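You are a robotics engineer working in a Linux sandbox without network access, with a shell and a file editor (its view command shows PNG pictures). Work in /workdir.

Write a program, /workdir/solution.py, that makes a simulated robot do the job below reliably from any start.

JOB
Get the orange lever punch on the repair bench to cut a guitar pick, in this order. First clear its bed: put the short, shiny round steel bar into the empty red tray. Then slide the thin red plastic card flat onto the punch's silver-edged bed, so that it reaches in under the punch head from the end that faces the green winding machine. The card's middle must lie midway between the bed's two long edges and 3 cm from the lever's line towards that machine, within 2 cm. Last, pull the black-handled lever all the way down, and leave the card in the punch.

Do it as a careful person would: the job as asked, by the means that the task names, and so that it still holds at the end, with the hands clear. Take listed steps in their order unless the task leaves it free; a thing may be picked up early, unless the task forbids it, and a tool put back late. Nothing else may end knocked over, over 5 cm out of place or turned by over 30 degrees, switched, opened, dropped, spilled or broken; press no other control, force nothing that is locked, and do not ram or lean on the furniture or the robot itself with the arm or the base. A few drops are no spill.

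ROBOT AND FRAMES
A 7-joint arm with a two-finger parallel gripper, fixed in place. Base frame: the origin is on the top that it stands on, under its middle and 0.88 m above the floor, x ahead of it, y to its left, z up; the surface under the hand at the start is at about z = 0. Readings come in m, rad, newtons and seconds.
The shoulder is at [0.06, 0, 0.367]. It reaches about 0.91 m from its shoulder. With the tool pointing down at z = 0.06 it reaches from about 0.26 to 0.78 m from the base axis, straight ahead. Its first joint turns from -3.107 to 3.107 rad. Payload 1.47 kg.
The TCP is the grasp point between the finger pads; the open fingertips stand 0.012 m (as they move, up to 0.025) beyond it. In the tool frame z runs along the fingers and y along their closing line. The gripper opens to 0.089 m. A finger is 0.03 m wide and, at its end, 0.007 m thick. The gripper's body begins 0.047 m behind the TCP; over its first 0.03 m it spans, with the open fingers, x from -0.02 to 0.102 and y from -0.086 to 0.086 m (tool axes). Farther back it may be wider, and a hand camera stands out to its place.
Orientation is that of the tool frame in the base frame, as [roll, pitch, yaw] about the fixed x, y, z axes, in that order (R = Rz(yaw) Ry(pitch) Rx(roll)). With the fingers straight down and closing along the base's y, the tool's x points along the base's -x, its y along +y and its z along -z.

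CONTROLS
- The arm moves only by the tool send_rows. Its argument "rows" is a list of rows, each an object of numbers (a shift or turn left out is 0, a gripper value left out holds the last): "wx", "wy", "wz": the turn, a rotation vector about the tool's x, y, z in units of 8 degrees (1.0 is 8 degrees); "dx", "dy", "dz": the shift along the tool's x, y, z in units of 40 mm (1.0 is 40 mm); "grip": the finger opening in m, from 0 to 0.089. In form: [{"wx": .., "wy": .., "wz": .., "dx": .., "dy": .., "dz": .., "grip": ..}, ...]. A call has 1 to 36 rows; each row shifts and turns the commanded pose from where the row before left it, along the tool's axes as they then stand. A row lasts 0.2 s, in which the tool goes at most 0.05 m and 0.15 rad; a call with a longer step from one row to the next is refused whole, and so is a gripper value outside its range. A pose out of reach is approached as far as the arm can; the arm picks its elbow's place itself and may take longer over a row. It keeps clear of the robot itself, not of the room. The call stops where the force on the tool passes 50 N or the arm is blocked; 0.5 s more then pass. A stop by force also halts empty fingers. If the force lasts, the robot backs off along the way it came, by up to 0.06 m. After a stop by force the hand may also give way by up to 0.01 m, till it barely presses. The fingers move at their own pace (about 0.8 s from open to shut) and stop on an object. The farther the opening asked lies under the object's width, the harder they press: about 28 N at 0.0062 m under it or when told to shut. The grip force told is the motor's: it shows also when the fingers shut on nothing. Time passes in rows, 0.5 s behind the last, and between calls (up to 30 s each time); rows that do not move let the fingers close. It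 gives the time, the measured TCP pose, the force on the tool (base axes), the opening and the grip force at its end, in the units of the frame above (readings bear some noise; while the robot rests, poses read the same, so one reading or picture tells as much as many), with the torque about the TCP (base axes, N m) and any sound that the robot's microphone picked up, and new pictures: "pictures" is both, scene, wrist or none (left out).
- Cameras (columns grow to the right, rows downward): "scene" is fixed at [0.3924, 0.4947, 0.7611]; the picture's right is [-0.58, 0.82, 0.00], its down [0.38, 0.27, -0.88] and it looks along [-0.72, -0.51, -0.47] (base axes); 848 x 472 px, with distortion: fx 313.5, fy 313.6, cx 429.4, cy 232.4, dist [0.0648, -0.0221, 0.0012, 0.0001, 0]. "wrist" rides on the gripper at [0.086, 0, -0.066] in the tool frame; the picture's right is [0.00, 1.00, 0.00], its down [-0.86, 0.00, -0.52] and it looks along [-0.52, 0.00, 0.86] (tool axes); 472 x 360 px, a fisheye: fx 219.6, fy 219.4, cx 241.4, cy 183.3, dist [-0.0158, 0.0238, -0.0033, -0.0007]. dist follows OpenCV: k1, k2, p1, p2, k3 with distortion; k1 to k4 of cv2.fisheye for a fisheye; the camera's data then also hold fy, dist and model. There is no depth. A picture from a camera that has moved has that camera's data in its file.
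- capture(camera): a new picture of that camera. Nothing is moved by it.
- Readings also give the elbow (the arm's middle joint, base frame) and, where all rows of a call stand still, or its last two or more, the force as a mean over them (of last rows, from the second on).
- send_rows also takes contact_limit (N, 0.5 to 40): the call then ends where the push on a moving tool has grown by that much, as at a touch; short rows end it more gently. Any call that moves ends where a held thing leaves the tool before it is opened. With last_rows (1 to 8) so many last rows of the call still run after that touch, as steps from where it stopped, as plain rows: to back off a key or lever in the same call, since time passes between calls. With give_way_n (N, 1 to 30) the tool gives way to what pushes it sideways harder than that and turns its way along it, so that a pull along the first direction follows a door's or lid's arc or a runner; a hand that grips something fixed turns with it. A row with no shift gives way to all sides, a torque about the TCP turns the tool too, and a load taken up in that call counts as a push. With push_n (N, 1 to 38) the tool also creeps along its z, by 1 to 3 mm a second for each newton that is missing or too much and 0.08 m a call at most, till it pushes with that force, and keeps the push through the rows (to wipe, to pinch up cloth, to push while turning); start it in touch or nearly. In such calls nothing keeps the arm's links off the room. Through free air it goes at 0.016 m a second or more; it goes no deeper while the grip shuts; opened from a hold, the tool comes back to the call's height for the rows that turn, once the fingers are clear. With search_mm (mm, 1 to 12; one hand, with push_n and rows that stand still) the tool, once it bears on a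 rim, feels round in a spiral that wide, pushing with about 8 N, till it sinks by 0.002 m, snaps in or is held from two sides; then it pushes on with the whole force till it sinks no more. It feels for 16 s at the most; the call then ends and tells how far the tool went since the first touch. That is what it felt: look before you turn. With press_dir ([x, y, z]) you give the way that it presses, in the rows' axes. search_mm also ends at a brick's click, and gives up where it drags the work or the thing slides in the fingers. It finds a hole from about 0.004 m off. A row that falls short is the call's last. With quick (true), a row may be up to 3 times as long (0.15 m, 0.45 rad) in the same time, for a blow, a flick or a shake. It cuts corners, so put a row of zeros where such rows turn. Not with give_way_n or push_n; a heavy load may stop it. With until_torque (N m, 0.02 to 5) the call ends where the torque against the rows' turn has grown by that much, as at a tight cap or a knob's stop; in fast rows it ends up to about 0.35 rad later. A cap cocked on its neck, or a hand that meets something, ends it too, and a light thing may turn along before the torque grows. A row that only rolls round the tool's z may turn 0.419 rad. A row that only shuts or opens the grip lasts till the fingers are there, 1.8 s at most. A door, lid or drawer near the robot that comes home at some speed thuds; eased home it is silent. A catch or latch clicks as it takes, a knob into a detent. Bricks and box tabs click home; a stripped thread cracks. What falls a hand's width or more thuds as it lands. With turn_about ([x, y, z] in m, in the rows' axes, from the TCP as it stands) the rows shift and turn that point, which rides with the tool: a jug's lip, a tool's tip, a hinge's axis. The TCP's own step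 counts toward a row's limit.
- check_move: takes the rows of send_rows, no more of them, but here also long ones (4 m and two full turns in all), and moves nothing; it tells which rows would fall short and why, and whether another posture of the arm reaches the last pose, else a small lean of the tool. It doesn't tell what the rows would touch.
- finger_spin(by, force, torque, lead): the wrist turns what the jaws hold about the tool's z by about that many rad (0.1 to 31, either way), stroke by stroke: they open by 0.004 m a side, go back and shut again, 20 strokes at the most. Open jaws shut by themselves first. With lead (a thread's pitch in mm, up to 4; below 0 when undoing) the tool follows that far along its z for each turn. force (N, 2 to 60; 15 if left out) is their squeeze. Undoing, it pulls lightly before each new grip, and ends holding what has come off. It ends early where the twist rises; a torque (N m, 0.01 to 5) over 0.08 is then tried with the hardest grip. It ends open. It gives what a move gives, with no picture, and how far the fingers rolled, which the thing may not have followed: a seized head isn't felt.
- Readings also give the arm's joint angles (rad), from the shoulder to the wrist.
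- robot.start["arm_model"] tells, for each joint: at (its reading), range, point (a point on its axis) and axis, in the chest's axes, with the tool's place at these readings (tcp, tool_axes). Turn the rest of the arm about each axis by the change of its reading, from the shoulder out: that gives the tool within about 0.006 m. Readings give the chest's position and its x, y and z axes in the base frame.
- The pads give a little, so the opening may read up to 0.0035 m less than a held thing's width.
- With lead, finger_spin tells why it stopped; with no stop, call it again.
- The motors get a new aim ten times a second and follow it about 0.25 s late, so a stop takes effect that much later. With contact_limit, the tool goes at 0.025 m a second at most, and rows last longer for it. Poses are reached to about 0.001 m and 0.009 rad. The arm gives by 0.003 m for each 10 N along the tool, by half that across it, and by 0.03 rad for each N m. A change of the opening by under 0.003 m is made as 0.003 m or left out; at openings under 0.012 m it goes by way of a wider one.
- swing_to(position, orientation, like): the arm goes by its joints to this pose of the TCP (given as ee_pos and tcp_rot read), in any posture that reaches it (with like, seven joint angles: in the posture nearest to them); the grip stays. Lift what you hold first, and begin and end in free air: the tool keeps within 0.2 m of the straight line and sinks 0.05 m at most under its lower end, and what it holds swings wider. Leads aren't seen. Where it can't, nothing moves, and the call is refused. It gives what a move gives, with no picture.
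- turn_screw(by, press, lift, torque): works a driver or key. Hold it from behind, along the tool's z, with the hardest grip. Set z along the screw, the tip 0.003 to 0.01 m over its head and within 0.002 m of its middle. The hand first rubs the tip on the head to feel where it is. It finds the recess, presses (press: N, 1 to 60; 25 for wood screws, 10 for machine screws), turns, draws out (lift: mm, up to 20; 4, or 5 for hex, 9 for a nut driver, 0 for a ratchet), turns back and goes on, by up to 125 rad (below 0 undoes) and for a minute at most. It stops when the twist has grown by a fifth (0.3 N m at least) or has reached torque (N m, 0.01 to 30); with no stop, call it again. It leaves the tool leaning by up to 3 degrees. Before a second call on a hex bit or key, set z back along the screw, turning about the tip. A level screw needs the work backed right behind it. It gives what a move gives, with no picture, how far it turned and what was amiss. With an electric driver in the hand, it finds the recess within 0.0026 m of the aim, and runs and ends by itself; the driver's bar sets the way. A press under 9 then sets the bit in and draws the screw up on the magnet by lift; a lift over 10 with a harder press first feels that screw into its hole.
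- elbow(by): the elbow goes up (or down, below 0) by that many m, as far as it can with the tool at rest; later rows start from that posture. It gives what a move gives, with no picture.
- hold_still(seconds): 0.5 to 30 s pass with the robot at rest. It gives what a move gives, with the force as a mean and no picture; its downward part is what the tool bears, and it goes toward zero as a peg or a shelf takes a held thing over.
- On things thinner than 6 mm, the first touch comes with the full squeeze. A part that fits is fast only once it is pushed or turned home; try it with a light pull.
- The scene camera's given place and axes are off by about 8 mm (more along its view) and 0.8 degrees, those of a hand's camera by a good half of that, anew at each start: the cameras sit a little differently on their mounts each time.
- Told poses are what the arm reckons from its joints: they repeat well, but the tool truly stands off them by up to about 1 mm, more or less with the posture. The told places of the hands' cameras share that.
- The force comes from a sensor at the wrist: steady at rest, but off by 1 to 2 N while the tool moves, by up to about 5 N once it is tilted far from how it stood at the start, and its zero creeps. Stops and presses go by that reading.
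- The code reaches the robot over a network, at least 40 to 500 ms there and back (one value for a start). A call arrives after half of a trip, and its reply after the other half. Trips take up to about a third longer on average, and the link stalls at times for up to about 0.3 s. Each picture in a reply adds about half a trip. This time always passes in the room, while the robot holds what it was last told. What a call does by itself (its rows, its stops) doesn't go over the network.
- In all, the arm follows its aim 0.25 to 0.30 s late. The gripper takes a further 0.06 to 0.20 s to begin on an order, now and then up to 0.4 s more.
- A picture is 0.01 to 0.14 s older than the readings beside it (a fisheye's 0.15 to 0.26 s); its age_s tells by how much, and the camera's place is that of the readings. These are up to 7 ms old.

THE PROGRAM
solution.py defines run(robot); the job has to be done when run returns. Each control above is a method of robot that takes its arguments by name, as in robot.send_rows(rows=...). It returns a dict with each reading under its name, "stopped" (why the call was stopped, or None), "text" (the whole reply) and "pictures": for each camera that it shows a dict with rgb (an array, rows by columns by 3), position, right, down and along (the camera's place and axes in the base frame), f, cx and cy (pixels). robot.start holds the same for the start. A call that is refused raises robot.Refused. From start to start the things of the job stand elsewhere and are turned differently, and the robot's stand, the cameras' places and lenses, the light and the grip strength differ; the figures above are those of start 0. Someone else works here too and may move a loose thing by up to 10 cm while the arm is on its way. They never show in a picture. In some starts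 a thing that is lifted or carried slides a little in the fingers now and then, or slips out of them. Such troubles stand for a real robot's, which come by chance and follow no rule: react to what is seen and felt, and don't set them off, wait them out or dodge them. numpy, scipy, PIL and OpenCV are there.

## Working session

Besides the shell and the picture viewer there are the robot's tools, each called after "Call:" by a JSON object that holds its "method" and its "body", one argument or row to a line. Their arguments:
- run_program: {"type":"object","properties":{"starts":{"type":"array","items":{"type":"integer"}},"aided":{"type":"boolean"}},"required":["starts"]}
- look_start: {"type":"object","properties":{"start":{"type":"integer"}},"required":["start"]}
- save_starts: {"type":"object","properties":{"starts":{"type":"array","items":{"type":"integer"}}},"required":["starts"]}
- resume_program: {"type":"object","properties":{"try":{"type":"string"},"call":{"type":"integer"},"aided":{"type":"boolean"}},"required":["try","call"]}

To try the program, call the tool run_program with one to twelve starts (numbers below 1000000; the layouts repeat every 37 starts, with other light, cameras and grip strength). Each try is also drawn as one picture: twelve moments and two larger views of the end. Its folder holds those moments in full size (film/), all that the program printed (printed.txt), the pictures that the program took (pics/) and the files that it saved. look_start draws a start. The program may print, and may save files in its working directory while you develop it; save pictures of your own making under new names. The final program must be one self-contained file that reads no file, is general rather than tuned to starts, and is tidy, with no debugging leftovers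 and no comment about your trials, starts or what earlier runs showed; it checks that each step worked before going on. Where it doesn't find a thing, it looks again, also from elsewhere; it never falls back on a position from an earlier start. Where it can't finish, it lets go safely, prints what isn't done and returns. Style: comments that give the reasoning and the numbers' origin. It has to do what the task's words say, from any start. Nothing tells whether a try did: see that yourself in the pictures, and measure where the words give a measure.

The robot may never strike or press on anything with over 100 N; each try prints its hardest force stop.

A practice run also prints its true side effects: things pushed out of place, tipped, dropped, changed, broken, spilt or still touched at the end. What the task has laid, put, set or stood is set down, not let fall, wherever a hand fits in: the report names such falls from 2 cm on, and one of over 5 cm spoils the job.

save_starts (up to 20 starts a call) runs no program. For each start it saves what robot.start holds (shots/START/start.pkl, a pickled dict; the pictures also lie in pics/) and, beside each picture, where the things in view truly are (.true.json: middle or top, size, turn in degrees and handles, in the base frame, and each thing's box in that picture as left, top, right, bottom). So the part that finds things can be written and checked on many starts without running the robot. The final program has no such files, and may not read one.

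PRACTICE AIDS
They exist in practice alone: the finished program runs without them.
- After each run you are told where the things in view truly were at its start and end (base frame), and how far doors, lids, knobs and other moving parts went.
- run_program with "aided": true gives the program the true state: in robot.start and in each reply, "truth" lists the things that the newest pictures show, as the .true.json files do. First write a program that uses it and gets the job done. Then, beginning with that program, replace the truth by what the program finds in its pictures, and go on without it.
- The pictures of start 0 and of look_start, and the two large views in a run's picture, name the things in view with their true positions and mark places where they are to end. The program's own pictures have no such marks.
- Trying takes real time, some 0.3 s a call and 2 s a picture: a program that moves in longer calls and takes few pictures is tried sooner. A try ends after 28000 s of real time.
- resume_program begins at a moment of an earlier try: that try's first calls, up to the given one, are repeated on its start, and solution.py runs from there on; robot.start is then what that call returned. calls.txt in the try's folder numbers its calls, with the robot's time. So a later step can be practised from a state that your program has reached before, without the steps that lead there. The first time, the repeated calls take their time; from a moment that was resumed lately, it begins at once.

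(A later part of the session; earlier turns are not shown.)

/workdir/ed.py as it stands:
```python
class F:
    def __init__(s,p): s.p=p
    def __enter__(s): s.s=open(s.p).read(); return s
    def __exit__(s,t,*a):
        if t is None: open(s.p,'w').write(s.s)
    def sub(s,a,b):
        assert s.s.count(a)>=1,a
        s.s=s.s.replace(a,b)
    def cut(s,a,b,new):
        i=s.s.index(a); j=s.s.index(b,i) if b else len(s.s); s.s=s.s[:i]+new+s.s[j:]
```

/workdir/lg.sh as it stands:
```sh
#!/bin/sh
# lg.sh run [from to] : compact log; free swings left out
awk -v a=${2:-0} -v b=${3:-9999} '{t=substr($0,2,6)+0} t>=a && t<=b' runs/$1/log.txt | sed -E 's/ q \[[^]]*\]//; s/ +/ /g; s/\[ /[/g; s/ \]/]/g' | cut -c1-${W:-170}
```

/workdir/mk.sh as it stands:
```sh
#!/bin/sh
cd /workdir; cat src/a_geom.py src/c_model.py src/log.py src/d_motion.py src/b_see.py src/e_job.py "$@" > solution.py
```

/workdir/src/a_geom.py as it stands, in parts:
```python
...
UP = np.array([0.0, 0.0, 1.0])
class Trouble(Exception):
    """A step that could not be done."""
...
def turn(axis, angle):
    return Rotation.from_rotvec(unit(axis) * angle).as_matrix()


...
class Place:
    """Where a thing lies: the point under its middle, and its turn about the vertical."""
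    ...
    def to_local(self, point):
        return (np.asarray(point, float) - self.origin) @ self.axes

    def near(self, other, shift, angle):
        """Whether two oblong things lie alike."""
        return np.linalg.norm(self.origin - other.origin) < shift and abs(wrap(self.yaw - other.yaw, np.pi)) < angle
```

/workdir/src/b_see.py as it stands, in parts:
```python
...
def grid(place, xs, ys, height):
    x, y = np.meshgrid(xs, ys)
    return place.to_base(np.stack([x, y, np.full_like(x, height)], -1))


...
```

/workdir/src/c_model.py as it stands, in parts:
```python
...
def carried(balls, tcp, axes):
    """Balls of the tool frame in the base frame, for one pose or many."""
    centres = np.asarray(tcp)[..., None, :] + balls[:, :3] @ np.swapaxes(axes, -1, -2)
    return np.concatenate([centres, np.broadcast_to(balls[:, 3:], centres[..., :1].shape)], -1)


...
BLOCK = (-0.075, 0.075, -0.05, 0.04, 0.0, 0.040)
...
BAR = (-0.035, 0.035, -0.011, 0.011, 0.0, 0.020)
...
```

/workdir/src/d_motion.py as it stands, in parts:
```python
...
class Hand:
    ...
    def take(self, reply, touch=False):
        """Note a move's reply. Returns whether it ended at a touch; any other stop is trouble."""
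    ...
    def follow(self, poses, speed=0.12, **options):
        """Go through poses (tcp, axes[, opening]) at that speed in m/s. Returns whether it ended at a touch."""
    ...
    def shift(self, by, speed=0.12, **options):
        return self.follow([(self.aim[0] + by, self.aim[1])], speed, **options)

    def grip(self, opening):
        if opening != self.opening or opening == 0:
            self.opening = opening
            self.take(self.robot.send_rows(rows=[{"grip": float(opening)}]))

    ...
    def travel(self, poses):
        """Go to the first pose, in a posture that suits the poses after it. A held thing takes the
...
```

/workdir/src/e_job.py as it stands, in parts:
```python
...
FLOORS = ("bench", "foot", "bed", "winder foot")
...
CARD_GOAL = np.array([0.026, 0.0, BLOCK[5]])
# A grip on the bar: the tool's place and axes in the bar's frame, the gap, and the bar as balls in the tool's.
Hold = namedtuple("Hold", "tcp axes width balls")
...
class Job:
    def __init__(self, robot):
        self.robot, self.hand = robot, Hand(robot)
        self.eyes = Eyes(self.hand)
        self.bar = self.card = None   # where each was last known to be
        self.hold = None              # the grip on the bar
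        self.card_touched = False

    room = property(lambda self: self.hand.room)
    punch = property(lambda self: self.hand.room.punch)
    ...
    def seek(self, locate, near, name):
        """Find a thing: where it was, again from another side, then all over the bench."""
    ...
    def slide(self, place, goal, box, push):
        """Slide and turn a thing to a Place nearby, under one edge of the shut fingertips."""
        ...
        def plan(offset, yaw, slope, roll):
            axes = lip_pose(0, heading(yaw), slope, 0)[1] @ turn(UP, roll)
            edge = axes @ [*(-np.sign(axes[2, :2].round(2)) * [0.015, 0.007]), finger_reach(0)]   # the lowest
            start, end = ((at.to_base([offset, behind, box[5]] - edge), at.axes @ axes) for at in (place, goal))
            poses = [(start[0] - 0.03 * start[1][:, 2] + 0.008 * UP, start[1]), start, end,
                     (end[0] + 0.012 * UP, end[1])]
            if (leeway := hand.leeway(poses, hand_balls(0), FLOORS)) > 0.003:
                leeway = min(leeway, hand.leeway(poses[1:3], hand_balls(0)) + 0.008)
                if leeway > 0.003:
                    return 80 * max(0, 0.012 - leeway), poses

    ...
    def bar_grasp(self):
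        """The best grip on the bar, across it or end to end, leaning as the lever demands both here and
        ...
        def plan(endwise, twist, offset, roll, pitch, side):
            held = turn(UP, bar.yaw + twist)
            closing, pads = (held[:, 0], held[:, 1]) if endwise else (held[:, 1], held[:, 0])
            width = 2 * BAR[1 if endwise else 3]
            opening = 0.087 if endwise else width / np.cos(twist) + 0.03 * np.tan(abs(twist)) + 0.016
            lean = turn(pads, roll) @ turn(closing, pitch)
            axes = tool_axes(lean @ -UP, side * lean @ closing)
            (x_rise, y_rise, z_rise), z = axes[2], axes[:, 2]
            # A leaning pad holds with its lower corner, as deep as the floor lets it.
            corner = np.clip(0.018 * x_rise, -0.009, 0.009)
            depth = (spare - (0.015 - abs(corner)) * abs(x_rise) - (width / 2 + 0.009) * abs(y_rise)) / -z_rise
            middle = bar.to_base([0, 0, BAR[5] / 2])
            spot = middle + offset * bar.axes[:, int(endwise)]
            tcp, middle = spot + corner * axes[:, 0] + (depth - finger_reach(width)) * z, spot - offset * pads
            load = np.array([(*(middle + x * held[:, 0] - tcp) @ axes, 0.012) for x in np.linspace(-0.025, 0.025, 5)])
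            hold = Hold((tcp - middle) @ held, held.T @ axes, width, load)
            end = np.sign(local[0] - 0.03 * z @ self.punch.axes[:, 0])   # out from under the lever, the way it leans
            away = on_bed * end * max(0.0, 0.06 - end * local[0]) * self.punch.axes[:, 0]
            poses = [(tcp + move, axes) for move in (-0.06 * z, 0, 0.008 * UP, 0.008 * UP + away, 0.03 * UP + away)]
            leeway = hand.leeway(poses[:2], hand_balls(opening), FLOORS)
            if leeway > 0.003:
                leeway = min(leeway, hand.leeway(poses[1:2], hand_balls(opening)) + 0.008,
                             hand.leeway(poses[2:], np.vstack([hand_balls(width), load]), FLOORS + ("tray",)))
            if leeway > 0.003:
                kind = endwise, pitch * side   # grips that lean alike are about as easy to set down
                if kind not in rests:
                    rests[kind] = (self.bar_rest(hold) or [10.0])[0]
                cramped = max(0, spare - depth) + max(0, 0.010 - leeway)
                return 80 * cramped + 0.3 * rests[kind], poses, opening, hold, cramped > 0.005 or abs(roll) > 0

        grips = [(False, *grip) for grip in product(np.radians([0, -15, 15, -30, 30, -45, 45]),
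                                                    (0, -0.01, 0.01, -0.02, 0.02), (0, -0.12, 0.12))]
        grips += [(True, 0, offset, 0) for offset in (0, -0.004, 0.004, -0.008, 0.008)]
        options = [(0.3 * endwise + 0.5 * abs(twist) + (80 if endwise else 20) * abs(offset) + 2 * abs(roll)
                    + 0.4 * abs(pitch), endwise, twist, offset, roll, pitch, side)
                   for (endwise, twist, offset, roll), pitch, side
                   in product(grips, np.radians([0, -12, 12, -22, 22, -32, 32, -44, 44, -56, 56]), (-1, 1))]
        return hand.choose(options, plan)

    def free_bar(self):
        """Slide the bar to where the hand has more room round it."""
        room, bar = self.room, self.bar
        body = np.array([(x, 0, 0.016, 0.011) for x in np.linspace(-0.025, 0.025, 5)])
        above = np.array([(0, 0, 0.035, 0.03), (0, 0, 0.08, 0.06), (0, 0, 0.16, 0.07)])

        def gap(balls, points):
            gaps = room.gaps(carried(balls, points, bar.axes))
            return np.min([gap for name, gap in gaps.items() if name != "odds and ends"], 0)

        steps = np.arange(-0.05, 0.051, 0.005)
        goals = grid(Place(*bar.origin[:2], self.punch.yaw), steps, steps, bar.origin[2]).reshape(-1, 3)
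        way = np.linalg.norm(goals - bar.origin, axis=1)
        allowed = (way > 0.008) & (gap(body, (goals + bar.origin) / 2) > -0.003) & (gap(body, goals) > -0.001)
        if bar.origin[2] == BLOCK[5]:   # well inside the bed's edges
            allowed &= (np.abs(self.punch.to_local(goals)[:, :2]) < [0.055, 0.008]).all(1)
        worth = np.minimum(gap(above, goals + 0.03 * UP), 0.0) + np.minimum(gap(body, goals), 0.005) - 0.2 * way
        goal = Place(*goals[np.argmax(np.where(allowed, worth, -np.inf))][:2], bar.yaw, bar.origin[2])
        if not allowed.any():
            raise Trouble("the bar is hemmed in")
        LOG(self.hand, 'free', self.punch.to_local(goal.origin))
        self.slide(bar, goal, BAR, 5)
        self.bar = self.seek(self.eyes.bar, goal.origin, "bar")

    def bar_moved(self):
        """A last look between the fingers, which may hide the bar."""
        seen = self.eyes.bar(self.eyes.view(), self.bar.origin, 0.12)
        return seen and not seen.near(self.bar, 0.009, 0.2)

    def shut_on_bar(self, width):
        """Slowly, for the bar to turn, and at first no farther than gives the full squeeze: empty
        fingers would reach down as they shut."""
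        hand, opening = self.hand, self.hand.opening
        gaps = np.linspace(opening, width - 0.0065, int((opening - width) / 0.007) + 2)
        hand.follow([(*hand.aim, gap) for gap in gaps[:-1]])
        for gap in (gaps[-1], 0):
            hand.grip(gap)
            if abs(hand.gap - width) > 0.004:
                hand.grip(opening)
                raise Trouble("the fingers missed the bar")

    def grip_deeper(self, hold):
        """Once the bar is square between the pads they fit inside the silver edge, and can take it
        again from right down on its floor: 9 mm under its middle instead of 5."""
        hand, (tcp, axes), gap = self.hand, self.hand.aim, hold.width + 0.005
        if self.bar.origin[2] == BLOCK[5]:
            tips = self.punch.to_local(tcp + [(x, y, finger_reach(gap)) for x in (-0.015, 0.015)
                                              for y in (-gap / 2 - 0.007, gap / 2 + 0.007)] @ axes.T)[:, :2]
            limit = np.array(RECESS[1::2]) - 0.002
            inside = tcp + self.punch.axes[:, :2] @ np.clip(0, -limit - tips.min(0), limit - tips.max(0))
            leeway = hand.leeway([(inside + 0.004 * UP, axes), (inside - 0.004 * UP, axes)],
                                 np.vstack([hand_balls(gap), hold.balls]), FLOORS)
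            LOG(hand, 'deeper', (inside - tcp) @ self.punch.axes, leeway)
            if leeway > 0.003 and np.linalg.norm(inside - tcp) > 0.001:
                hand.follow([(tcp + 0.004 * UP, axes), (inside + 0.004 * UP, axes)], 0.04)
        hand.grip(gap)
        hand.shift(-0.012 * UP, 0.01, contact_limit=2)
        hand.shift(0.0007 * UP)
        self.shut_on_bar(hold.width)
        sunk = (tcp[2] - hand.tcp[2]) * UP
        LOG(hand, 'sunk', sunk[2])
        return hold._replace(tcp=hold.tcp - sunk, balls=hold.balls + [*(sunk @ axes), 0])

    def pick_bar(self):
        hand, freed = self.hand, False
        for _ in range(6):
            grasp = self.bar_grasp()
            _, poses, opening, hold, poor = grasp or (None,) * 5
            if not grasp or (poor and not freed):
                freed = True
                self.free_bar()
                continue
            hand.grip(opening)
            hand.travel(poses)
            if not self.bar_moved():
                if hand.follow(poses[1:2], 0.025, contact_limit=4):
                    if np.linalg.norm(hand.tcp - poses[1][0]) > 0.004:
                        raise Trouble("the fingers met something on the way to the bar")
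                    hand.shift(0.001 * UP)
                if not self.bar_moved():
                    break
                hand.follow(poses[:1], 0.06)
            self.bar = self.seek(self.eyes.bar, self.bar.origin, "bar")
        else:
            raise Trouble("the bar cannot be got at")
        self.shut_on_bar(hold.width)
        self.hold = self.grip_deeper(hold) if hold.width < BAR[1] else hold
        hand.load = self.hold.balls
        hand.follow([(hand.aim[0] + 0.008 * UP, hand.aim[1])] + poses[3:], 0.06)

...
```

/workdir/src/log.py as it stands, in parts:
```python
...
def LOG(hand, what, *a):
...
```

```bash
cd /workdir && W=200 ./lg.sh 019_start112 20 110 | grep -v "^\[[ 0-9.]*\] route"
```

```text
[21.9] move [0.0902 0.0203 0.1996] z[-0. 0. -1.] err [0.2 0.3 -0.4] F [-0. 0.3 0.1] gap 0.0794 
[21.9] punch [0.2393 -0.4391 0.] -0.4338 0.4991 [0.0033 -0.0011 0.0091 -0.0027 0.0022 0.0041]
[21.9] see 0.065 at [-0.0278 0.243 0.] yaw 0.6 score 0.84 share 0.96
[21.9] see 0.043 at [-0.1569 0.2362 0.] yaw -89.9 score 0.89 share 0.50
[21.9] see 0.043 at [-0.1412 0.2408 0.021] yaw -89.6 score 0.93 share 0.72
[21.9] see 0.043 at [-0.1275 0.2443 0.04] yaw -90.0 score 0.77 share 0.63
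[21.9] choose look_at. 0.5359 0.0 0.0 0.16
[23.7] move [0.0258 0.0005 0.1998] z[-0. 0. -1.] err [-0.2 0.5 -0.2] F [-0.1 0.1 -0.3] gap 0.0794 
[23.7] see 0.034 at [0.0364 -0.0204 0.004] yaw 81.3 score 0.76 share 0.73
[23.7] see 0.034 at [0.0465 -0.0228 0.04] yaw 79.1 score 0.83 share 0.87
[23.7] choose bar_rest 2.2478 3.1416 0.0 0.0 0.0 0.0
[23.7] choose bar_rest 1.5887 0.2618 0.0 -0.018 0.0 0.0
[23.7] choose bar_rest 2.4481 3.1416 -0.2 0.0 0.0 1.0
[23.7] choose bar_rest 2.5566 2.618 -0.2 0.0 0.0 0.0
[23.7] choose bar_rest 0.7584 0.2618 0.0 0.0 0.0 0.0
[23.7] choose bar_rest 1.2657 0.2618 0.0 0.0 0.0 0.0
[23.7] choose bar_rest 0.5042 0.0 0.0 0.0 0.0 0.0
[23.7] choose bar_rest 1.1413 0.0 0.0 0.0 0.0 0.0
[23.7] choose bar_rest 0.7256 0.0 0.0 0.0 0.0 1.0
[23.7] choose bar_rest 1.1595 0.0 0.0 0.0 0.0 1.0
[23.7] choose bar_rest 2.0824 1.5708 0.0 0.0 0.0 0.0
[23.7] choose bar_rest 1.744 3.6652 0.0 0.018 0.0 0.0
[23.7] choose bar_gras 1.8794 0.0 -0.7854 0.02 0.0 0.7679 -1.0
[46.3] move [0.0263 0.0003 0.1997] z[-0. 0. -1.] err [0.3 0.3 -0.3] F [0.3 0. -0.1] gap 0.0768 
[47.4] move [0.0526 0.0012 0.176] z[-0.13 0.03 -0.99] err [-0. 0.4 0.2] F [0. -0.1 0.] gap 0.0768 
[48.7] move [0.0787 0.0502 0.1042] z[-0.51 -0.2 -0.84] err [0.7 0. 0.4] F [0.3 0.6 0.1] gap 0.0768 
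[49.8] move [0.0921 0.0253 0.1165] z[-0.58 -0.39 -0.72] err [-0.6 -0.2 0.5] F [0.1 1.3 0.1] gap 0.0768 
[49.8] see 0.034 at [-0.0254 -0.1126 0.004] yaw 74.1 score 0.45 share 0.33
[49.8] see 0.034 at [0.0388 -0.0547 0.04] yaw 45.1 score 0.66 share 0.52
[53.3] move [0.0581 0.0021 0.0727] z[-0.58 -0.39 -0.72] err [-0. -0.1 -0.2] F [-0.1 0.3 0.1] gap 0.0768 
[53.3] see 0.034 at [-0.0242 -0.031 0.004] yaw -68.5 score 0.54 share 0.37
[53.3] see 0.034 at [-0.0497 0.0431 0.04] yaw 1.1 score 0.40 share 0.56
[57.2] move [0.0667 0.0025 0.0762] z[-0.56 -0.4 -0.72] err [8.6 0.4 3.3] F [7.4 0.9 4.] gap 0.0315 
[58.0] move [0.0669 0.0026 0.0763] z[-0.56 -0.41 -0.72] err [8.8 0.5 3.4] F [8.8 0.5 3.9] gap 0.0312 
[60.0] move [0.0682 0.003 0.0767] z[-0.56 -0.42 -0.72] err [10.1 0.8 3.8] F [-0.2 0.4 -0.4] gap 0.0768 
[60.0] TROUBLE the fingers missed the bar
[61.5] move [0.0708 0.0119 0.1104] z[-0.58 -0.39 -0.72] err [0.6 0.7 0.4] F [0.1 0.3 0.] gap 0.0768 
[61.5] choose look_at. 0.6493 0.0 0.0 0.16
[62.7] move [0.1365 0.0777 0.173] z[-0.52 -0.21 -0.83] err [0.4 0.3 -0.4] F [0.1 0.6 -0.1] gap 0.0768 
[64.1] move [0.0468 -0.0227 0.1996] z[0. 0. -1.] err [0.4 0.1 -0.4] F [-0.1 0.2 0.1] gap 0.0768 
[65.4] move [0.046 -0.0229 0.1995] z[0. 0. -1.] err [-0.4 -0.1 -0.5] F [0.2 0.1 0.] gap 0.0794 
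[65.4] see 0.034 at [0.0357 -0.0206 0.004] yaw 62.3 score 0.72 share 0.46
[65.4] see 0.034 at [0.0462 -0.0254 0.04] yaw 61.1 score 0.85 share 0.92
[65.4] choose bar_rest 2.1833 1.309 0.0 -0.018 0.0 0.0
[65.4] choose bar_rest 1.2271 0.7854 0.0 0.0 0.0 0.0
[65.4] choose bar_rest 1.1717 0.7854 0.0 0.0 0.0 0.0
[65.4] choose bar_rest 1.9668 1.5708 -0.2 0.0 0.0 0.0
[65.4] choose bar_rest 1.2056 0.2618 0.0 0.0 0.0 0.0
[65.4] choose bar_rest 0.9833 0.0 0.0 0.0 0.0 0.0
[65.4] choose bar_rest 0.5836 0.0 0.0 0.0 0.0 0.0
[65.4] choose bar_rest 0.732 0.0 0.2 0.0 0.0 0.0
[65.4] choose bar_rest 1.352 0.2618 0.2 0.0 0.0 0.0
[65.4] choose bar_rest 1.7694 6.0214 0.0 -0.018 0.018 0.0
[65.4] choose bar_gras 1.4341 0.0 -0.7854 0.02 0.0 0.0 -1.0
[86.9] move [0.046 -0.0229 0.1994] z[0. 0. -1.] err [-0.4 -0.1 -0.6] F [0.3 0.3 0.1] gap 0.0768 
[88.0] move [0.0556 -0.0119 0.1431] z[0. 0. -1.] err [0.3 0.2 -0.6] F [0.3 0.3 0.1] gap 0.0768 
[88.8] move [0.0559 -0.0079 0.1291] z[0. 0. -1.] err [0.1 -0.1 -0.4] F [-0. 0.2 -0.1] gap 0.0768 
[88.8] see 0.034 at [0.0279 -0.0266 0.004] yaw 64.1 score 0.55 share 0.48
[88.8] see 0.034 at [0.0461 -0.0248 0.04] yaw 61.8 score 0.77 share 0.88
[92.1] move [0.0558 -0.0083 0.0694] z[0. 0. -1.] err [0. -0.5 -0.1] F [0.1 0.4 0.] gap 0.0768 
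[92.1] see 0.034 at [0.0115 -0.0292 0.004] yaw 58.2 score 0.52 share 0.48
[92.1] see 0.034 at [0.0424 -0.0243 0.04] yaw 57.3 score 0.40 share 0.62
[95.0] move [0.0642 -0.0073 0.0722] z[0.01 -0. -1.] err [8.4 0.6 2.7] F [8.5 1.8 3.3] gap 0.0399 
[95.8] move [0.0642 -0.0073 0.0722] z[0.01 -0. -1.] err [8.4 0.6 2.7] F [8.4 1.8 3.1] gap 0.0399 
[97.8] move [0.064 -0.0076 0.0723] z[0.01 -0. -1.] err [8.2 0.3 2.8] F [0. 0. 0.] gap 0.0771 
[97.8] TROUBLE the fingers missed the bar
[99.2] move [0.0556 -0.0074 0.1093] z[-0. -0. -1.] err [-0.2 0.4 -0.2] F [0.1 0. 0.] gap 0.0771 
[99.2] choose look_at. 0.7091 0.7854 0.05 0.16
[100.5] move [0.0816 0.0099 0.1998] z[-0. 0. -1.] err [0.1 -0.1 -0.2] F [0.3 0.3 -0.3] gap 0.0771 
[101.9] move [0.0818 0.0099 0.1999] z[0. 0. -1.] err [0.3 -0.1 -0.1] F [0.5 0.1 -0.4] gap 0.0806 
[101.9] see 0.034 at [0.0267 -0.048 0.004] yaw 58.0 score 0.70 share 0.50
[101.9] see 0.034 at [0.0477 -0.0248 0.04] yaw 62.7 score 0.82 share 0.92
[101.9] choose bar_rest 2.2574 0.7854 0.0 0.0 0.0 0.0
[101.9] choose bar_rest 1.2697 0.7854 0.0 0.0 0.0 0.0
[101.9] choose bar_rest 1.2201 0.7854 0.0 0.0 0.0 0.0
[101.9] choose bar_rest 1.78 0.0 0.0 0.0 0.0 0.0
[101.9] choose bar_rest 1.9889 1.5708 -0.2 0.0 0.0 0.0
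[101.9] choose bar_rest 1.2631 0.2618 0.0 0.0 0.0 0.0
[101.9] choose bar_rest 1.0768 0.0 0.0 0.0 0.0 0.0
[101.9] choose bar_rest 0.6415 0.0 0.0 0.0 0.0 0.0
[101.9] choose bar_rest 0.8253 0.0 0.0 0.0 0.0 0.0
[101.9] choose bar_rest 1.4807 0.0 0.0 0.0 0.0 0.0
[101.9] choose bar_gras 1.5084 0.0 -0.7854 0.02 0.0 0.0 -1.0
```

View /workdir/runs/019_start112/film.png

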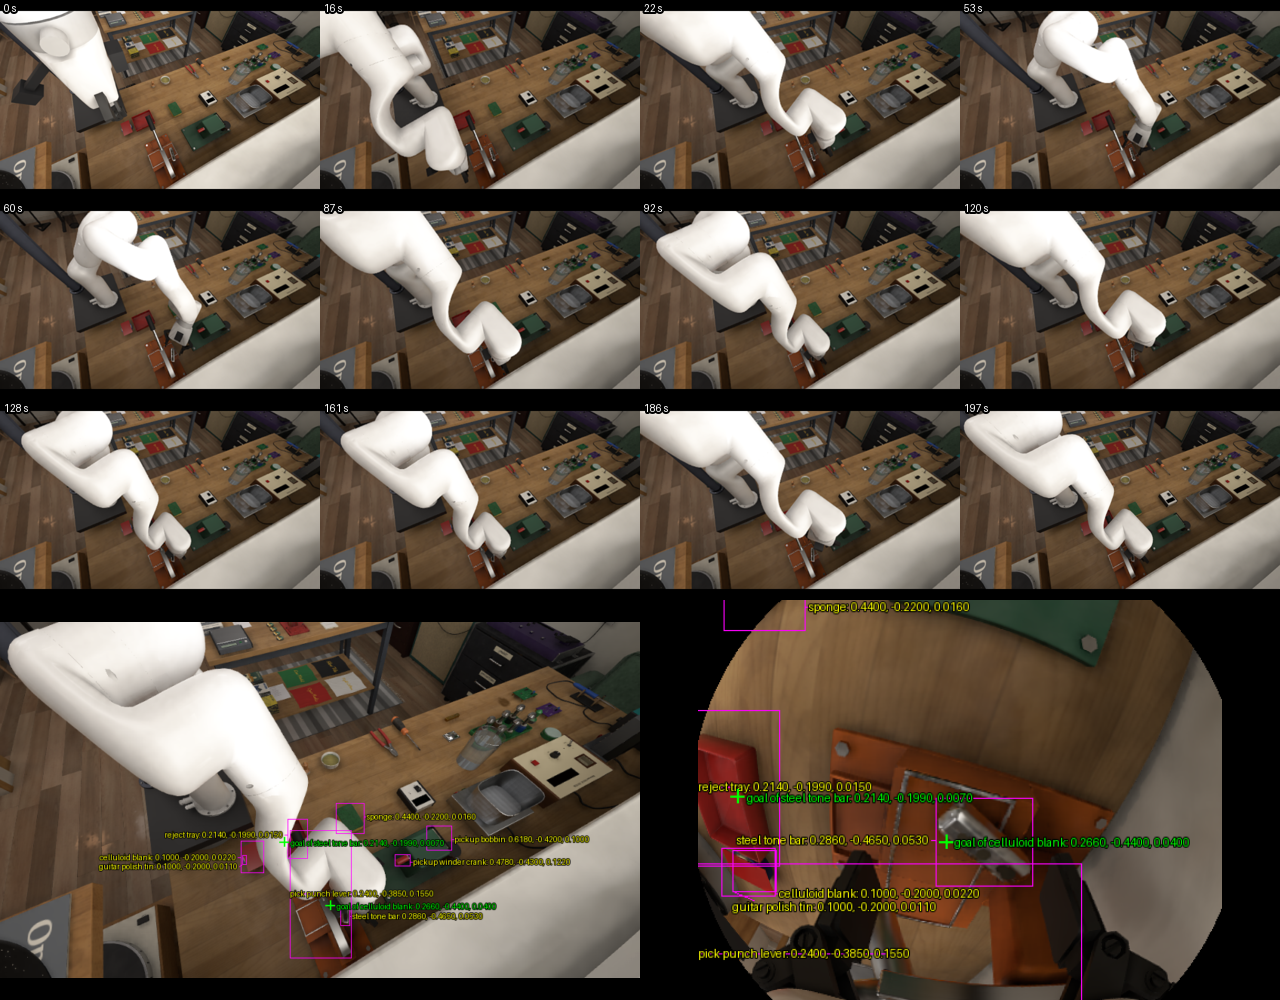

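```bash
cd /workdir && for s in 113 116 117 131 146; do echo == $s; W=150 ./lg.sh 019_start$s 20 999 | grep -E "bar_gras|free|deeper|sunk|slide|TROUBLE|STOP|0.034 at.* 0.04\]|miss|depth" ; done
```

```text
== 113
[24.5] see 0.034 at [0.0364 0.0027 0.04] yaw 86.1 score 0.79 share 0.75
[24.5] choose bar_gras 2.111 0.0 -0.7854 0.01 0.0 0.5585 -1.0
[24.5] free [0.0514 0.0027 0.04]
[24.5] choose slide.<l 0.9102 0.0117 2.0944 45.0 3.1416
[56.4] move [0.044 0.02 0.0837] z[-0.63 -0.31 -0.71] err [-0.2 0.1 9.6] F [-0.5 0.3 0.1] gap 0.0 STOP stopped in row 4: the force on the tool changed 
[63.4] see 0.034 at [0.0522 0.0042 0.04] yaw 86.7 score 0.84 share 0.75
[63.4] choose bar_gras 1.2742 1.0 0.0 0.0 0.0 0.2094 -1.0
[84.1] see 0.034 at [0.0495 0.0051 0.04] yaw 85.3 score 0.73 share 0.75
[87.5] see 0.034 at [0.0498 0.0042 0.04] yaw 89.2 score 0.62 share 0.69
[114.0] move [0.0724 0.1852 0.03] z[-0.03 -0.21 -0.98] err [-0. -1.1 4.3] F [-0.2 0.2 -1.3] gap 0.0708 STOP stopped in row 10: the force on the tool c
[122.0] see 0.034 at [0.07 0.1787 0.04] yaw -8.7 score 0.48 share 0.42
[132.6] move [-0.14 0.2453 0.0524] z[0. 0.74 -0.67] err [-0.1 0.2 8.5] F [-0.1 0.5 0.6] gap 0.0216 STOP stopped in row 5: the force on the tool change
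[161.0] move [0.0754 -0.0004 0.108] z[-0.64 -0. -0.77] err [-0.2 -0.4 19.4] F [-0.7 0.1 -0.2] gap 0.0012 STOP stopped in row 7: the force on the tool 
[161.0] depth 0.0215
[172.7] miss [0.0037 0.0011 0.] 0.0314
[196.8] miss [0.0033 0.0012 0.] 0.6411
== 116
[25.1] see 0.034 at [0.0325 -0.0073 0.04] yaw -14.6 score 0.76 share 0.63
[25.1] choose bar_gras 1.4683 0.0 0.0 -0.01 0.0 -0.384 1.0
[25.1] free [0.0525 -0.0073 0.04]
[25.1] choose slide.<l 0.6104 -0.0117 0.5236 60.0 3.1416
[52.0] move [0.0489 -0.0127 0.0827] z[-0.48 -0.13 -0.87] err [0.3 -0.2 6.2] F [0. 0.4 0.2] gap 0.0 STOP stopped in row 6: the force on the tool change
[58.4] see 0.034 at [0.036 -0.0083 0.04] yaw -11.5 score 0.76 share 0.65
[58.4] choose bar_gras 1.5065 0.0 0.0 0.0 0.0 -0.384 1.0
[82.5] see 0.034 at [0.0359 -0.009 0.04] yaw -11.6 score 0.61 share 0.75
[86.0] see 0.034 at [0.0798 -0.0985 0.04] yaw -2.2 score 0.41 share 0.37
[89.8] deeper [-0. 0.0012 0.] 0.0048
[93.7] move [0.0384 -0.0077 0.0684] z[-0.37 0.08 -0.93] err [0.3 -0.2 3.1] F [-0.5 0.7 0.6] gap 0.0273 STOP stopped in row 6: the force on the tool ch
[98.3] sunk 0.0037
[121.6] move [0.0585 0.2823 0.0336] z[-0.32 0.19 -0.93] err [-0. 0. 4.] F [-0.3 1.1 1.1] gap 0.0219 STOP stopped in row 10: the force on the tool chan
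[126.7] see 0.034 at [0.0817 0.256 0.04] yaw -30.6 score 0.54 share 0.37
[139.0] move [-0.1396 0.2452 0.0522] z[-0.01 0.74 -0.67] err [0.3 -0.9 8.3] F [-0.4 0.5 1.] gap 0.0219 STOP stopped in row 5: the force on the tool ch
[168.5] move [7.60e-02 1.00e-04 1.08e-01] z[-0.64 -0. -0.77] err [0.4 0.1 19.4] F [-0.3 0.6 0.4] gap 0.0011 STOP stopped in row 7: the force on the to
[168.5] depth 0.0215
[180.1] miss [0.0015 -0.0015 0.] 0.1929
[204.6] miss [0.0016 -0.0017 0.] -0.0046
== 117
[25.2] see 0.034 at [0.0379 -0.0207 0.04] yaw -60.5 score 0.83 share 0.87
[25.2] free [0.0529 -0.0057 0.04]
[25.2] choose slide.<l 0.7892 0.0 1.0472 60.0 3.1416
[37.5] move [0.0409 -0.0229 0.0871] z[-0.5 0.01 -0.87] err [0.5 -0.2 10.6] F [0.5 0.4 2.9] gap 0.0 STOP stopped in row 4: the force on the tool change
[43.6] see 0.034 at [0.0535 -0.0048 0.04] yaw -57.0 score 0.79 share 0.79
[43.6] choose bar_gras 1.0356 0.0 0.7854 0.0 0.0 -0.2094 1.0
[66.6] see 0.034 at [0.05 -0.004 0.04] yaw -60.5 score 0.79 share 0.94
[70.2] see 0.034 at [0.0482 -0.0041 0.04] yaw -60.4 score 0.67 share 0.73
[76.1] deeper [0. 0. 0.] 0.0141
[78.5] move [0.0545 -0.0051 0.0683] z[-0.2 0.04 -0.98] err [0.2 -0.2 8.3] F [-0. 0.3 1.1] gap 0.0273 STOP stopped in row 4: the force on the tool chan
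[82.5] sunk 0.003
[95.7] move [0.0658 0.2437 0.0322] z[-0.13 0.16 -0.98] err [-0.6 -0.4 3.2] F [0.1 0. 0.2] gap 0.0218 STOP stopped in row 10: the force on the tool cha
[101.4] see 0.034 at [0.0791 0.2323 0.04] yaw -50.5 score 0.55 share 0.42
[114.4] move [-0.1471 0.2453 0.0525] z[0.01 0.74 -0.67] err [-0.2 0.2 8.6] F [1.3 0.1 1.6] gap 0.0218 STOP stopped in row 5: the force on the tool cha
[143.0] move [0.0759 -0.0004 0.1097] z[-0.64 -0. -0.77] err [0.3 -0.4 21.1] F [0.7 0.2 1.3] gap 0.0012 STOP stopped in row 6: the force on the tool ch
[143.0] depth 0.0193
[156.3] miss [0.0022 0.0007 0.] -0.5065
[178.5] miss [0.0019 0.0006 0.] -0.4505
== 131
[26.1] see 0.034 at [0.042 -0.0163 0.04] yaw 62.8 score 0.84 share 0.88
[26.1] choose bar_gras 1.3587 0.0 -0.5236 0.02 0.0 0.384 -1.0
[45.2] see 0.034 at [0.0415 -0.0147 0.04] yaw 59.3 score 0.74 share 0.69
[48.9] see 0.034 at [-0.0375 -0.0498 0.04] yaw 33.4 score 0.45 share 0.48
[55.0] deeper [0. 0. 0.] 0.0151
[57.7] move [0.0534 0.0024 0.069] z[-0.31 -0.2 -0.93] err [0.5 -0.2 7.7] F [-0.1 0.4 1.1] gap 0.0272 STOP stopped in row 4: the force on the tool chan
[62.7] sunk 0.0032
[72.8] move [0.0456 0.2821 0.0334] z[-0.37 0.06 -0.93] err [0.1 -0.2 3.3] F [0.4 0.1 0.8] gap 0.022 STOP stopped in row 10: the force on the tool chan
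[78.5] see 0.034 at [0.0583 0.2863 0.04] yaw -11.5 score 0.54 share 0.40
[92.0] move [-0.1403 0.2463 0.0524] z[0.01 0.74 -0.67] err [-0.1 0.2 8.5] F [-0.1 -0.2 0.3] gap 0.022 STOP stopped in row 5: the force on the tool cha
[125.9] move [0.0753 -0.0003 0.1088] z[-0.64 -0. -0.77] err [-0.3 -0.3 20.2] F [0.1 -0.1 1.] gap 0.0013 STOP stopped in row 6: the force on the tool c
[125.9] depth 0.0205
[138.1] miss [0.0026 -0.0013 0.] -0.542
[162.7] miss [0.0024 -0.0015 0.] -0.5017
== 146
[28.3] see 0.034 at [0.0488 0.0088 0.04] yaw -0.3 score 0.90 share 0.60
[28.3] choose bar_gras 1.2278 0.0 0.0 0.0 0.0 0.2094 -1.0
[63.5] see 0.034 at [0.0458 0.0066 0.04] yaw 2.5 score 0.75 share 0.71
[67.6] see 0.034 at [0.0429 0.0079 0.04] yaw 2.8 score 0.54 share 0.98
[74.3] deeper [-0. -0.0009 0.] 0.0212
[77.6] move [0.0499 0.0086 0.0677] z[-0.21 0. -0.98] err [0.2 -0.2 7.7] F [-0.1 -0.1 0.7] gap 0.0272 STOP stopped in row 4: the force on the tool chan
[83.7] sunk 0.0033
[100.3] move [0.0074 0.2079 0.0359] z[-0.42 -0.1 -0.9] err [1.3 0.9 5.7] F [-0.4 0.1 1.4] gap 0.022 STOP stopped in row 11: the force on the tool chan
[110.0] see 0.034 at [0.0221 0.1786 0.04] yaw -47.1 score 0.61 share 0.44
[125.2] move [-0.1404 0.2447 0.0521] z[-0. 0.74 -0.67] err [0.5 -0.5 8.2] F [0.1 -0.9 0.4] gap 0.0216 STOP stopped in row 5: the force on the tool cha
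[159.5] move [0.0754 -0. 0.1079] z[-0.64 0. -0.77] err [-0.2 -0. 19.3] F [-0.4 -0.3 0.6] gap 0.0013 STOP stopped in row 7: the force on the tool chang
[159.5] depth 0.0217
[173.6] miss [0.0009 0.0001 0.] -0.7902
[205.4] miss [0.0001 -0.0001 0.] -0.6998
```

```bash
cd /workdir && W=220 ./lg.sh 019_start116 45 59; echo; W=220 ./lg.sh 019_start113 50 64; echo;  W=220 ./lg.sh 019_start146 84 110; ls runs/019_start116/pics
```

```text
[46.1] move [2.590e-02 1.000e-04 1.997e-01] z[-0. -0. -1.] err [-0.1 0.1 -0.3] F [0. 0.3 0.1] gap 0.0 
[46.1] route 0.0 10.0
[48.1] move [0.0732 0.008 0.1632] z[-0.46 -0.06 -0.89] err [0.4 0.1 0.] F [-0.4 1. -0.2] gap 0.0 
[49.1] move [0.0634 -0.0089 0.1184] z[-0.48 -0.13 -0.87] err [0.4 -0.5 -0.1] F [0.4 0.5 0.1] gap 0.0 
[50.3] move [0.048 -0.0125 0.0926] z[-0.48 -0.13 -0.87] err [-0.6 -0. 0.1] F [0. 0.1 -0.1] gap 0.0 
[52.0] move [0.0489 -0.0127 0.0827] z[-0.48 -0.13 -0.87] err [0.3 -0.2 6.2] F [0. 0.4 0.2] gap 0.0 STOP stopped in row 6: the force on the tool changed by as much as was asked; the com 
[54.2] move [0.0668 -0.0129 0.0828] z[-0.49 -0.13 -0.86] err [-1.8 -0.4 0.1] F [-2.5 0.4 5.5] gap 0.0 
[55.0] move [0.068 -0.0118 0.093] z[-0.48 -0.13 -0.87] err [1.2 1.1 -1.8] F [-0.2 0.5 0.1] gap 0.0 
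[55.0] choose look_at. 0.6144 0.7854 0.0 0.16
[56.7] move [0.0528 -0.0072 0.2001] z[0. 0. -1.] err [0.3 0. 0.1] F [0.3 0.5 -0.1] gap 0.0 
[58.4] move [0.0526 -0.0074 0.1998] z[0. 0. -1.] err [0.1 -0.2 -0.2] F [0.1 0.5 -0.1] gap 0.0799 
[58.4] see 0.034 at [0.0177 -0.0165 0.004] yaw -10.8 score 0.76 share 0.83
[58.4] see 0.034 at [0.036 -0.0083 0.04] yaw -11.5 score 0.76 share 0.65
[58.4] choose bar_rest 1.6233 1.0472 0.0 -0.018 0.0 0.0
[58.4] choose bar_rest 1.3041 5.7596 0.0 0.0 0.0 0.0
[58.4] choose bar_rest 1.721 1.0472 0.0 -0.018 0.0 0.0
[58.4] choose bar_rest 2.4723 5.7596 0.0 0.0 0.0 0.0
[58.4] choose bar_rest 1.4067 0.0 0.0 0.0 0.0 0.0
[58.4] choose bar_rest 2.803 1.309 0.0 -0.018 0.0 0.0
[58.4] choose bar_rest 0.8771 6.0214 0.0 0.0 0.0 0.0
[58.4] choose bar_rest 0.8978 5.4978 0.0 0.0 0.0 0.0
[58.4] choose bar_rest 1.6011 5.7596 0.0 0.018 0.0 0.0
[58.4] choose bar_rest 0.6521 0.5236 0.0 0.0 0.0 0.0
[58.4] choose bar_gras 1.5065 0.0 0.0 0.0 0.0 -0.384 1.0

[50.6] move [0.026 -0.0003 0.1997] z[-0. -0. -1.] err [-0. -0.3 -0.3] F [0.2 0.1 0.] gap 0.0 
[50.6] route 0.0 3.0
[52.1] move [0.0704 0.0414 0.1434] z[-0.4 -0.06 -0.92] err [0.1 -0.1 0.3] F [-0.3 0.5 -0.1] gap 0.0 
[53.7] move [0.0635 0.0287 0.1114] z[-0.63 -0.31 -0.71] err [0.3 -0.6 0.1] F [-0.6 0.4 -0.2] gap 0.0 
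[54.9] move [0.044 0.0201 0.09] z[-0.63 -0.31 -0.71] err [-0.2 0.2 -0.1] F [-0.7 0.6 -0.6] gap 0.0 
[56.4] move [0.044 0.02 0.0837] z[-0.63 -0.31 -0.71] err [-0.2 0.1 9.6] F [-0.5 0.3 0.1] gap 0.0 STOP stopped in row 4: the force on the tool changed by as much as was asked; the com 
[58.2] move [0.0598 0.0197 0.0837] z[-0.64 -0.31 -0.7] err [0.6 -0.3 0.] F [-1. 1.1 5.4] gap 0.0 
[59.0] move [0.0593 0.0196 0.0933] z[-0.64 -0.31 -0.7] err [-0.5 -0.1 -2.4] F [-0.3 0.3 -0.5] gap 0.0 
[59.0] choose look_at. 0.6478 0.7854 0.0 0.16
[59.0] route 0.0 0.0
[60.2] move [0.0601 0.0138 0.1022] z[-0.55 -0.19 -0.81] err [-0. -0. 0.1] F [-0.7 0.3 -0.7] gap 0.0 
[61.8] move [0.0519 0.0029 0.2002] z[-0. 0. -1.] err [0.5 0.2 0.2] F [-0.2 0.5 -0.4] gap 0.0 
[63.4] move [0.0517 0.0026 0.2003] z[-0. 0. -1.] err [0.3 -0.1 0.3] F [-0. 0.7 -0.3] gap 0.08 
[63.4] see 0.034 at [0.041 -0.0004 0.004] yaw 85.0 score 0.78 share 0.79
[63.4] see 0.034 at [0.0522 0.0042 0.04] yaw 86.7 score 0.84 share 0.75
[63.4] choose bar_rest 1.5294 3.1416 -0.2 0.0 0.0 0.0
[63.4] choose bar_rest 1.7409 0.0 0.0 0.0 0.0 0.0
[63.4] choose bar_rest 1.2926 0.0 0.0 0.0 0.018 0.0
[63.4] choose bar_rest 1.3251 0.0 -0.2 0.0 0.0 0.0
[63.4] choose bar_rest 0.3144 2.8798 0.0 0.0 0.0 0.0
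[63.4] choose bar_rest 0.9521 2.3562 0.0 0.0 0.0 0.0
[63.4] choose bar_rest 1.0898 2.0944 0.0 0.0 0.0 0.0
[63.4] choose bar_rest 1.15 3.1416 0.0 0.0 0.0 0.0
[63.4] choose bar_rest 0.5246 2.618 -0.2 0.0 0.0 0.0
[63.4] choose bar_rest 0.8428 2.0944 0.0 0.0 0.0 0.0
[63.4] choose bar_rest 1.3657 0.0 0.2 0.0 0.0 0.0
[63.4] choose bar_gras 1.2742 1.0 0.0 0.0 0.0 0.2094 -1.0

[85.4] move [0.0602 0.0095 0.1024] z[-0.21 0. -0.98] err [-0.7 0.7 0.4] F [-0.2 -0.3 -0.8] gap 0.022 
[85.4] choose bar_rest 2.9777 4.1888 -0.4 0.0 0.0 1.0
[85.4] route 0.1818 41.0
[85.4] route 0.0 49.0
[85.4] route 0.0909 70.0
[85.4] route 0.0909 10.0
[92.2] move [0.0736 0.0418 0.1271] z[-0.11 -0. -0.99] err [0.3 -0.4 0.2] F [-0.2 -0.3 -0.7] gap 0.022 
[94.6] move [0.0744 0.1764 0.1089] z[-0.31 -0.07 -0.95] err [-0.5 0.2 -0.3] F [-0.2 -0.2 -0.5] gap 0.022 
[96.4] move [0.025 0.2115 0.079] z[-0.42 -0.1 -0.9] err [0. -0.1 -0.2] F [0.3 -0.3 -0.6] gap 0.022 
[96.4] unmoved 108.0 1.0
[100.3] move [0.0074 0.2079 0.0359] z[-0.42 -0.1 -0.9] err [1.3 0.9 5.7] F [-0.4 0.1 1.4] gap 0.022 STOP stopped in row 11: the force on the tool changed by as much as was asked; the co 
[101.7] move [0.0081 0.2076 0.0362] z[-0.42 -0.1 -0.9] err [0.7 -0.3 0.3] F [-0.1 -1. 1.9] gap 0.0321 
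[103.0] move [0.0254 0.2116 0.0784] z[-0.42 -0.1 -0.9] err [0.4 -0. -0.8] F [0. -0.2 -0.1] gap 0.0321 
[103.0] choose look_at. 1.1289 5.4978 0.14 0.16
[103.0] route 0.0 5.0
[104.9] move [0.058 0.2044 0.0971] z[-0.38 -0.07 -0.92] err [0.3 0.1 0.2] F [0.1 -0.4 0.1] gap 0.0321 
[106.8] move [0.0931 0.1276 0.1375] z[-0.1 0.01 -1.] err [-0.1 -0.1 0.] F [0.1 -0.1 -0.2] gap 0.0321 
[108.2] move [0.0992 0.1035 0.1648] z[0. 0. -1.] err [0.1 -0.3 0.8] F [0.2 -0.4 0.1] gap 0.0321 
[110.0] move [0.0986 0.1038 0.1643] z[0. -0. -1.] err [-0.5 -0. 0.3] F [0. -0.1 -0.1] gap 0.0797 
[110.0] see 0.034 at [-0.0005 0.2049 0.004] yaw -45.9 score 0.82 share 0.63
[110.0] see 0.034 at [0.0221 0.1786 0.04] yaw -47.1 score 0.61 share 0.44
[110.0] unmoved 144.0 0.8819
000_scene.json
000_scene.png
000_wrist.json
000_wrist.png
007_wrist.json
007_wrist.png
011_wrist.json
011_wrist.png
015_wrist.json
015_wrist.png
017_wrist.json
017_wrist.png
030_wrist.json
030_wrist.png
035_wrist.json
035_wrist.png
038_wrist.json
038_wrist.png
057_wrist.json
057_wrist.png
064_wrist.json
064_wrist.png
071_wrist.json
071_wrist.png
078_wrist.json
078_wrist.png
100_wrist.json
100_wrist.png
120_wrist.json
120_wrist.png
122_wrist.json
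122_wrist.png
```

```bash
cd /workdir && cat > /tmp/e2.py <<'EOF'
from ed import F
with F('src/e_job.py') as f:
    f.sub('''        self.card_touched = False

''','''        self.misses = 0               # how often the fingers have shut without getting the bar
        self.card_touched = False

''')
    f.sub('''            if leeway > 0.003:
                kind = endwise''','''            if leeway > 0.003 and twist:   # the bar's ends swing wide as it turns
                swing = [(spot, turn(UP, bar.yaw + share * twist)) for share in (0.2, 1)]
                leeway = min(leeway, hand.leeway(swing, BAR_BALLS - [offset, 0, 0, 0], FLOORS) - 0.003)
            if leeway > 0.003:
                kind = endwise''')
    f.sub('''            load = np.array([(*(middle + x * held[:, 0] - tcp) @ axes, 0.012) for x in np.linspace(-0.025, 0.025, 5)])
''','''            load = carried(BAR_BALLS, (middle - tcp) @ axes, axes.T @ held)
''')
    f.sub('''cramped > 0.005 or abs(roll) > 0''','''cramped > 0.009 or abs(roll) > 0''')
    f.sub('''(0.3 * endwise + 0.5 * abs(twist) + (80''','''(0.3 * endwise + (0.5 + self.misses) * abs(twist) + (80''')
    f.sub('''# A grip on the bar:''','''BAR_BALLS = np.array([(x, 0, 0, 0.012) for x in np.linspace(-0.025, 0.025, 5)])   # about its middle
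# A grip on the bar:''')
    f.cut('    def free_bar','    def bar_moved','''    def free_bar(self):
        """Slide the bar sideways (lengthways the fingers slip on it) to where the hand has more room."""
        room, bar = self.room, self.bar
        body = BAR_BALLS + [0, 0, 0.016, -0.001]
        above = np.array([(0, 0, 0.065, 0.03), (0, 0, 0.11, 0.06), (0, 0, 0.19, 0.07)])   # roughly, a hand

        def gap(balls, points):
            gaps = room.gaps(carried(balls, points, bar.axes))
            return np.min([gap for name, gap in gaps.items() if name != "odds and ends"], 0)

        steps = np.arange(-0.05, 0.051, 0.005)
        goals = grid(bar, steps, steps, 0).reshape(-1, 3)
        along, across, _ = np.abs(bar.to_local(goals)).T
        allowed = (across > np.maximum(0.008, along)) & (gap(body, goals) > -0.001)
        allowed &= gap(body, (goals + bar.origin) / 2) > -0.003
        if bar.origin[2] == BLOCK[5]:   # well inside the bed's edges
            allowed &= (np.abs(self.punch.to_local(goals)[:, :2]) < [0.055, 0.01]).all(1)
        if not allowed.any():
            raise Trouble("the bar is hemmed in")
        worth = np.minimum(gap(above, goals), 0) + np.minimum(gap(body, goals), 0.005) - 0.2 * np.hypot(along, across)
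        goal = Place(*goals[allowed][np.argmax(worth[allowed])][:2], bar.yaw, bar.origin[2])
        LOG(self.hand, 'free', self.punch.to_local(goal.origin))
        self.slide(bar, goal, BAR, 5)
        self.bar = goal

''')
    f.cut('    def pick_bar','        self.shut_on_bar(hold.width)\n        self.hold','''    def reach_bar(self):
        """Bring the open fingers round the bar, and return the grip that they are to take."""
        hand, freed, sure = self.hand, False, False
        for _ in range(6):
            planned, grasp = self.bar, self.bar_grasp()
            _, poses, opening, hold, poor = grasp or (None,) * 5
            if not grasp or (not freed and (poor or self.misses > 1)):
                freed = True
                with suppress(Trouble if grasp else ()):
                    self.free_bar()
            else:
                hand.grip(opening)
                hand.travel(poses)
                if sure or not self.bar_moved():
                    if hand.follow(poses[1:2], 0.025, contact_limit=4):
                        if np.linalg.norm(hand.tcp - poses[1][0]) > 0.004:
                            self.misses += 1
                            raise Trouble("the fingers met something on the way to the bar")
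                        hand.shift(0.001 * UP)
                    if sure or not self.bar_moved():
                        return poses, hold
                    hand.follow(poses[:1], 0.06)
                self.bar = self.seek(self.eyes.bar, self.bar.origin, "bar")
                sure = self.bar.near(planned, 0.005, 0.1)   # then a reflection was taken for it
                continue
            self.bar = self.seek(self.eyes.bar, self.bar.origin, "bar")
        raise Trouble("the bar cannot be got at")

    def pick_bar(self):
        hand = self.hand
        poses, hold = self.reach_bar()
''')
    f.sub('''                hand.grip(opening)
                raise Trouble("the fingers missed the bar")''','''                self.misses += 1
                hand.grip(opening)
                raise Trouble("the fingers missed the bar")''')
EOF
PYTHONPATH=. python3 /tmp/e2.py; ./mk.sh; sed -n '/def reach_bar/,/def bar_rest/p' src/e_job.py
```

```text
    def reach_bar(self):
        """Bring the open fingers round the bar, and return the grip that they are to take."""
        hand, freed, sure = self.hand, False, False
        for _ in range(6):
            planned, grasp = self.bar, self.bar_grasp()
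            _, poses, opening, hold, poor = grasp or (None,) * 5
            if not grasp or (not freed and (poor or self.misses > 1)):
                freed = True
                with suppress(Trouble if grasp else ()):
                    self.free_bar()
            else:
                hand.grip(opening)
                hand.travel(poses)
                if sure or not self.bar_moved():
                    if hand.follow(poses[1:2], 0.025, contact_limit=4):
                        if np.linalg.norm(hand.tcp - poses[1][0]) > 0.004:
                            self.misses += 1
                            raise Trouble("the fingers met something on the way to the bar")
                        hand.shift(0.001 * UP)
                    if sure or not self.bar_moved():
                        return poses, hold
                    hand.follow(poses[:1], 0.06)
                self.bar = self.seek(self.eyes.bar, self.bar.origin, "bar")
                sure = self.bar.near(planned, 0.005, 0.1)   # then a reflection was taken for it
                continue
            self.bar = self.seek(self.eyes.bar, self.bar.origin, "bar")
        raise Trouble("the bar cannot be got at")

    def pick_bar(self):
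        hand = self.hand
        poses, hold = self.reach_bar()
        self.shut_on_bar(hold.width)
        self.hold = self.grip_deeper(hold) if hold.width < BAR[1] else hold
        hand.load = self.hold.balls
        hand.follow([(hand.aim[0] + 0.008 * UP, hand.aim[1])] + poses[3:], 0.06)

    def bar_rest(self, hold):
```

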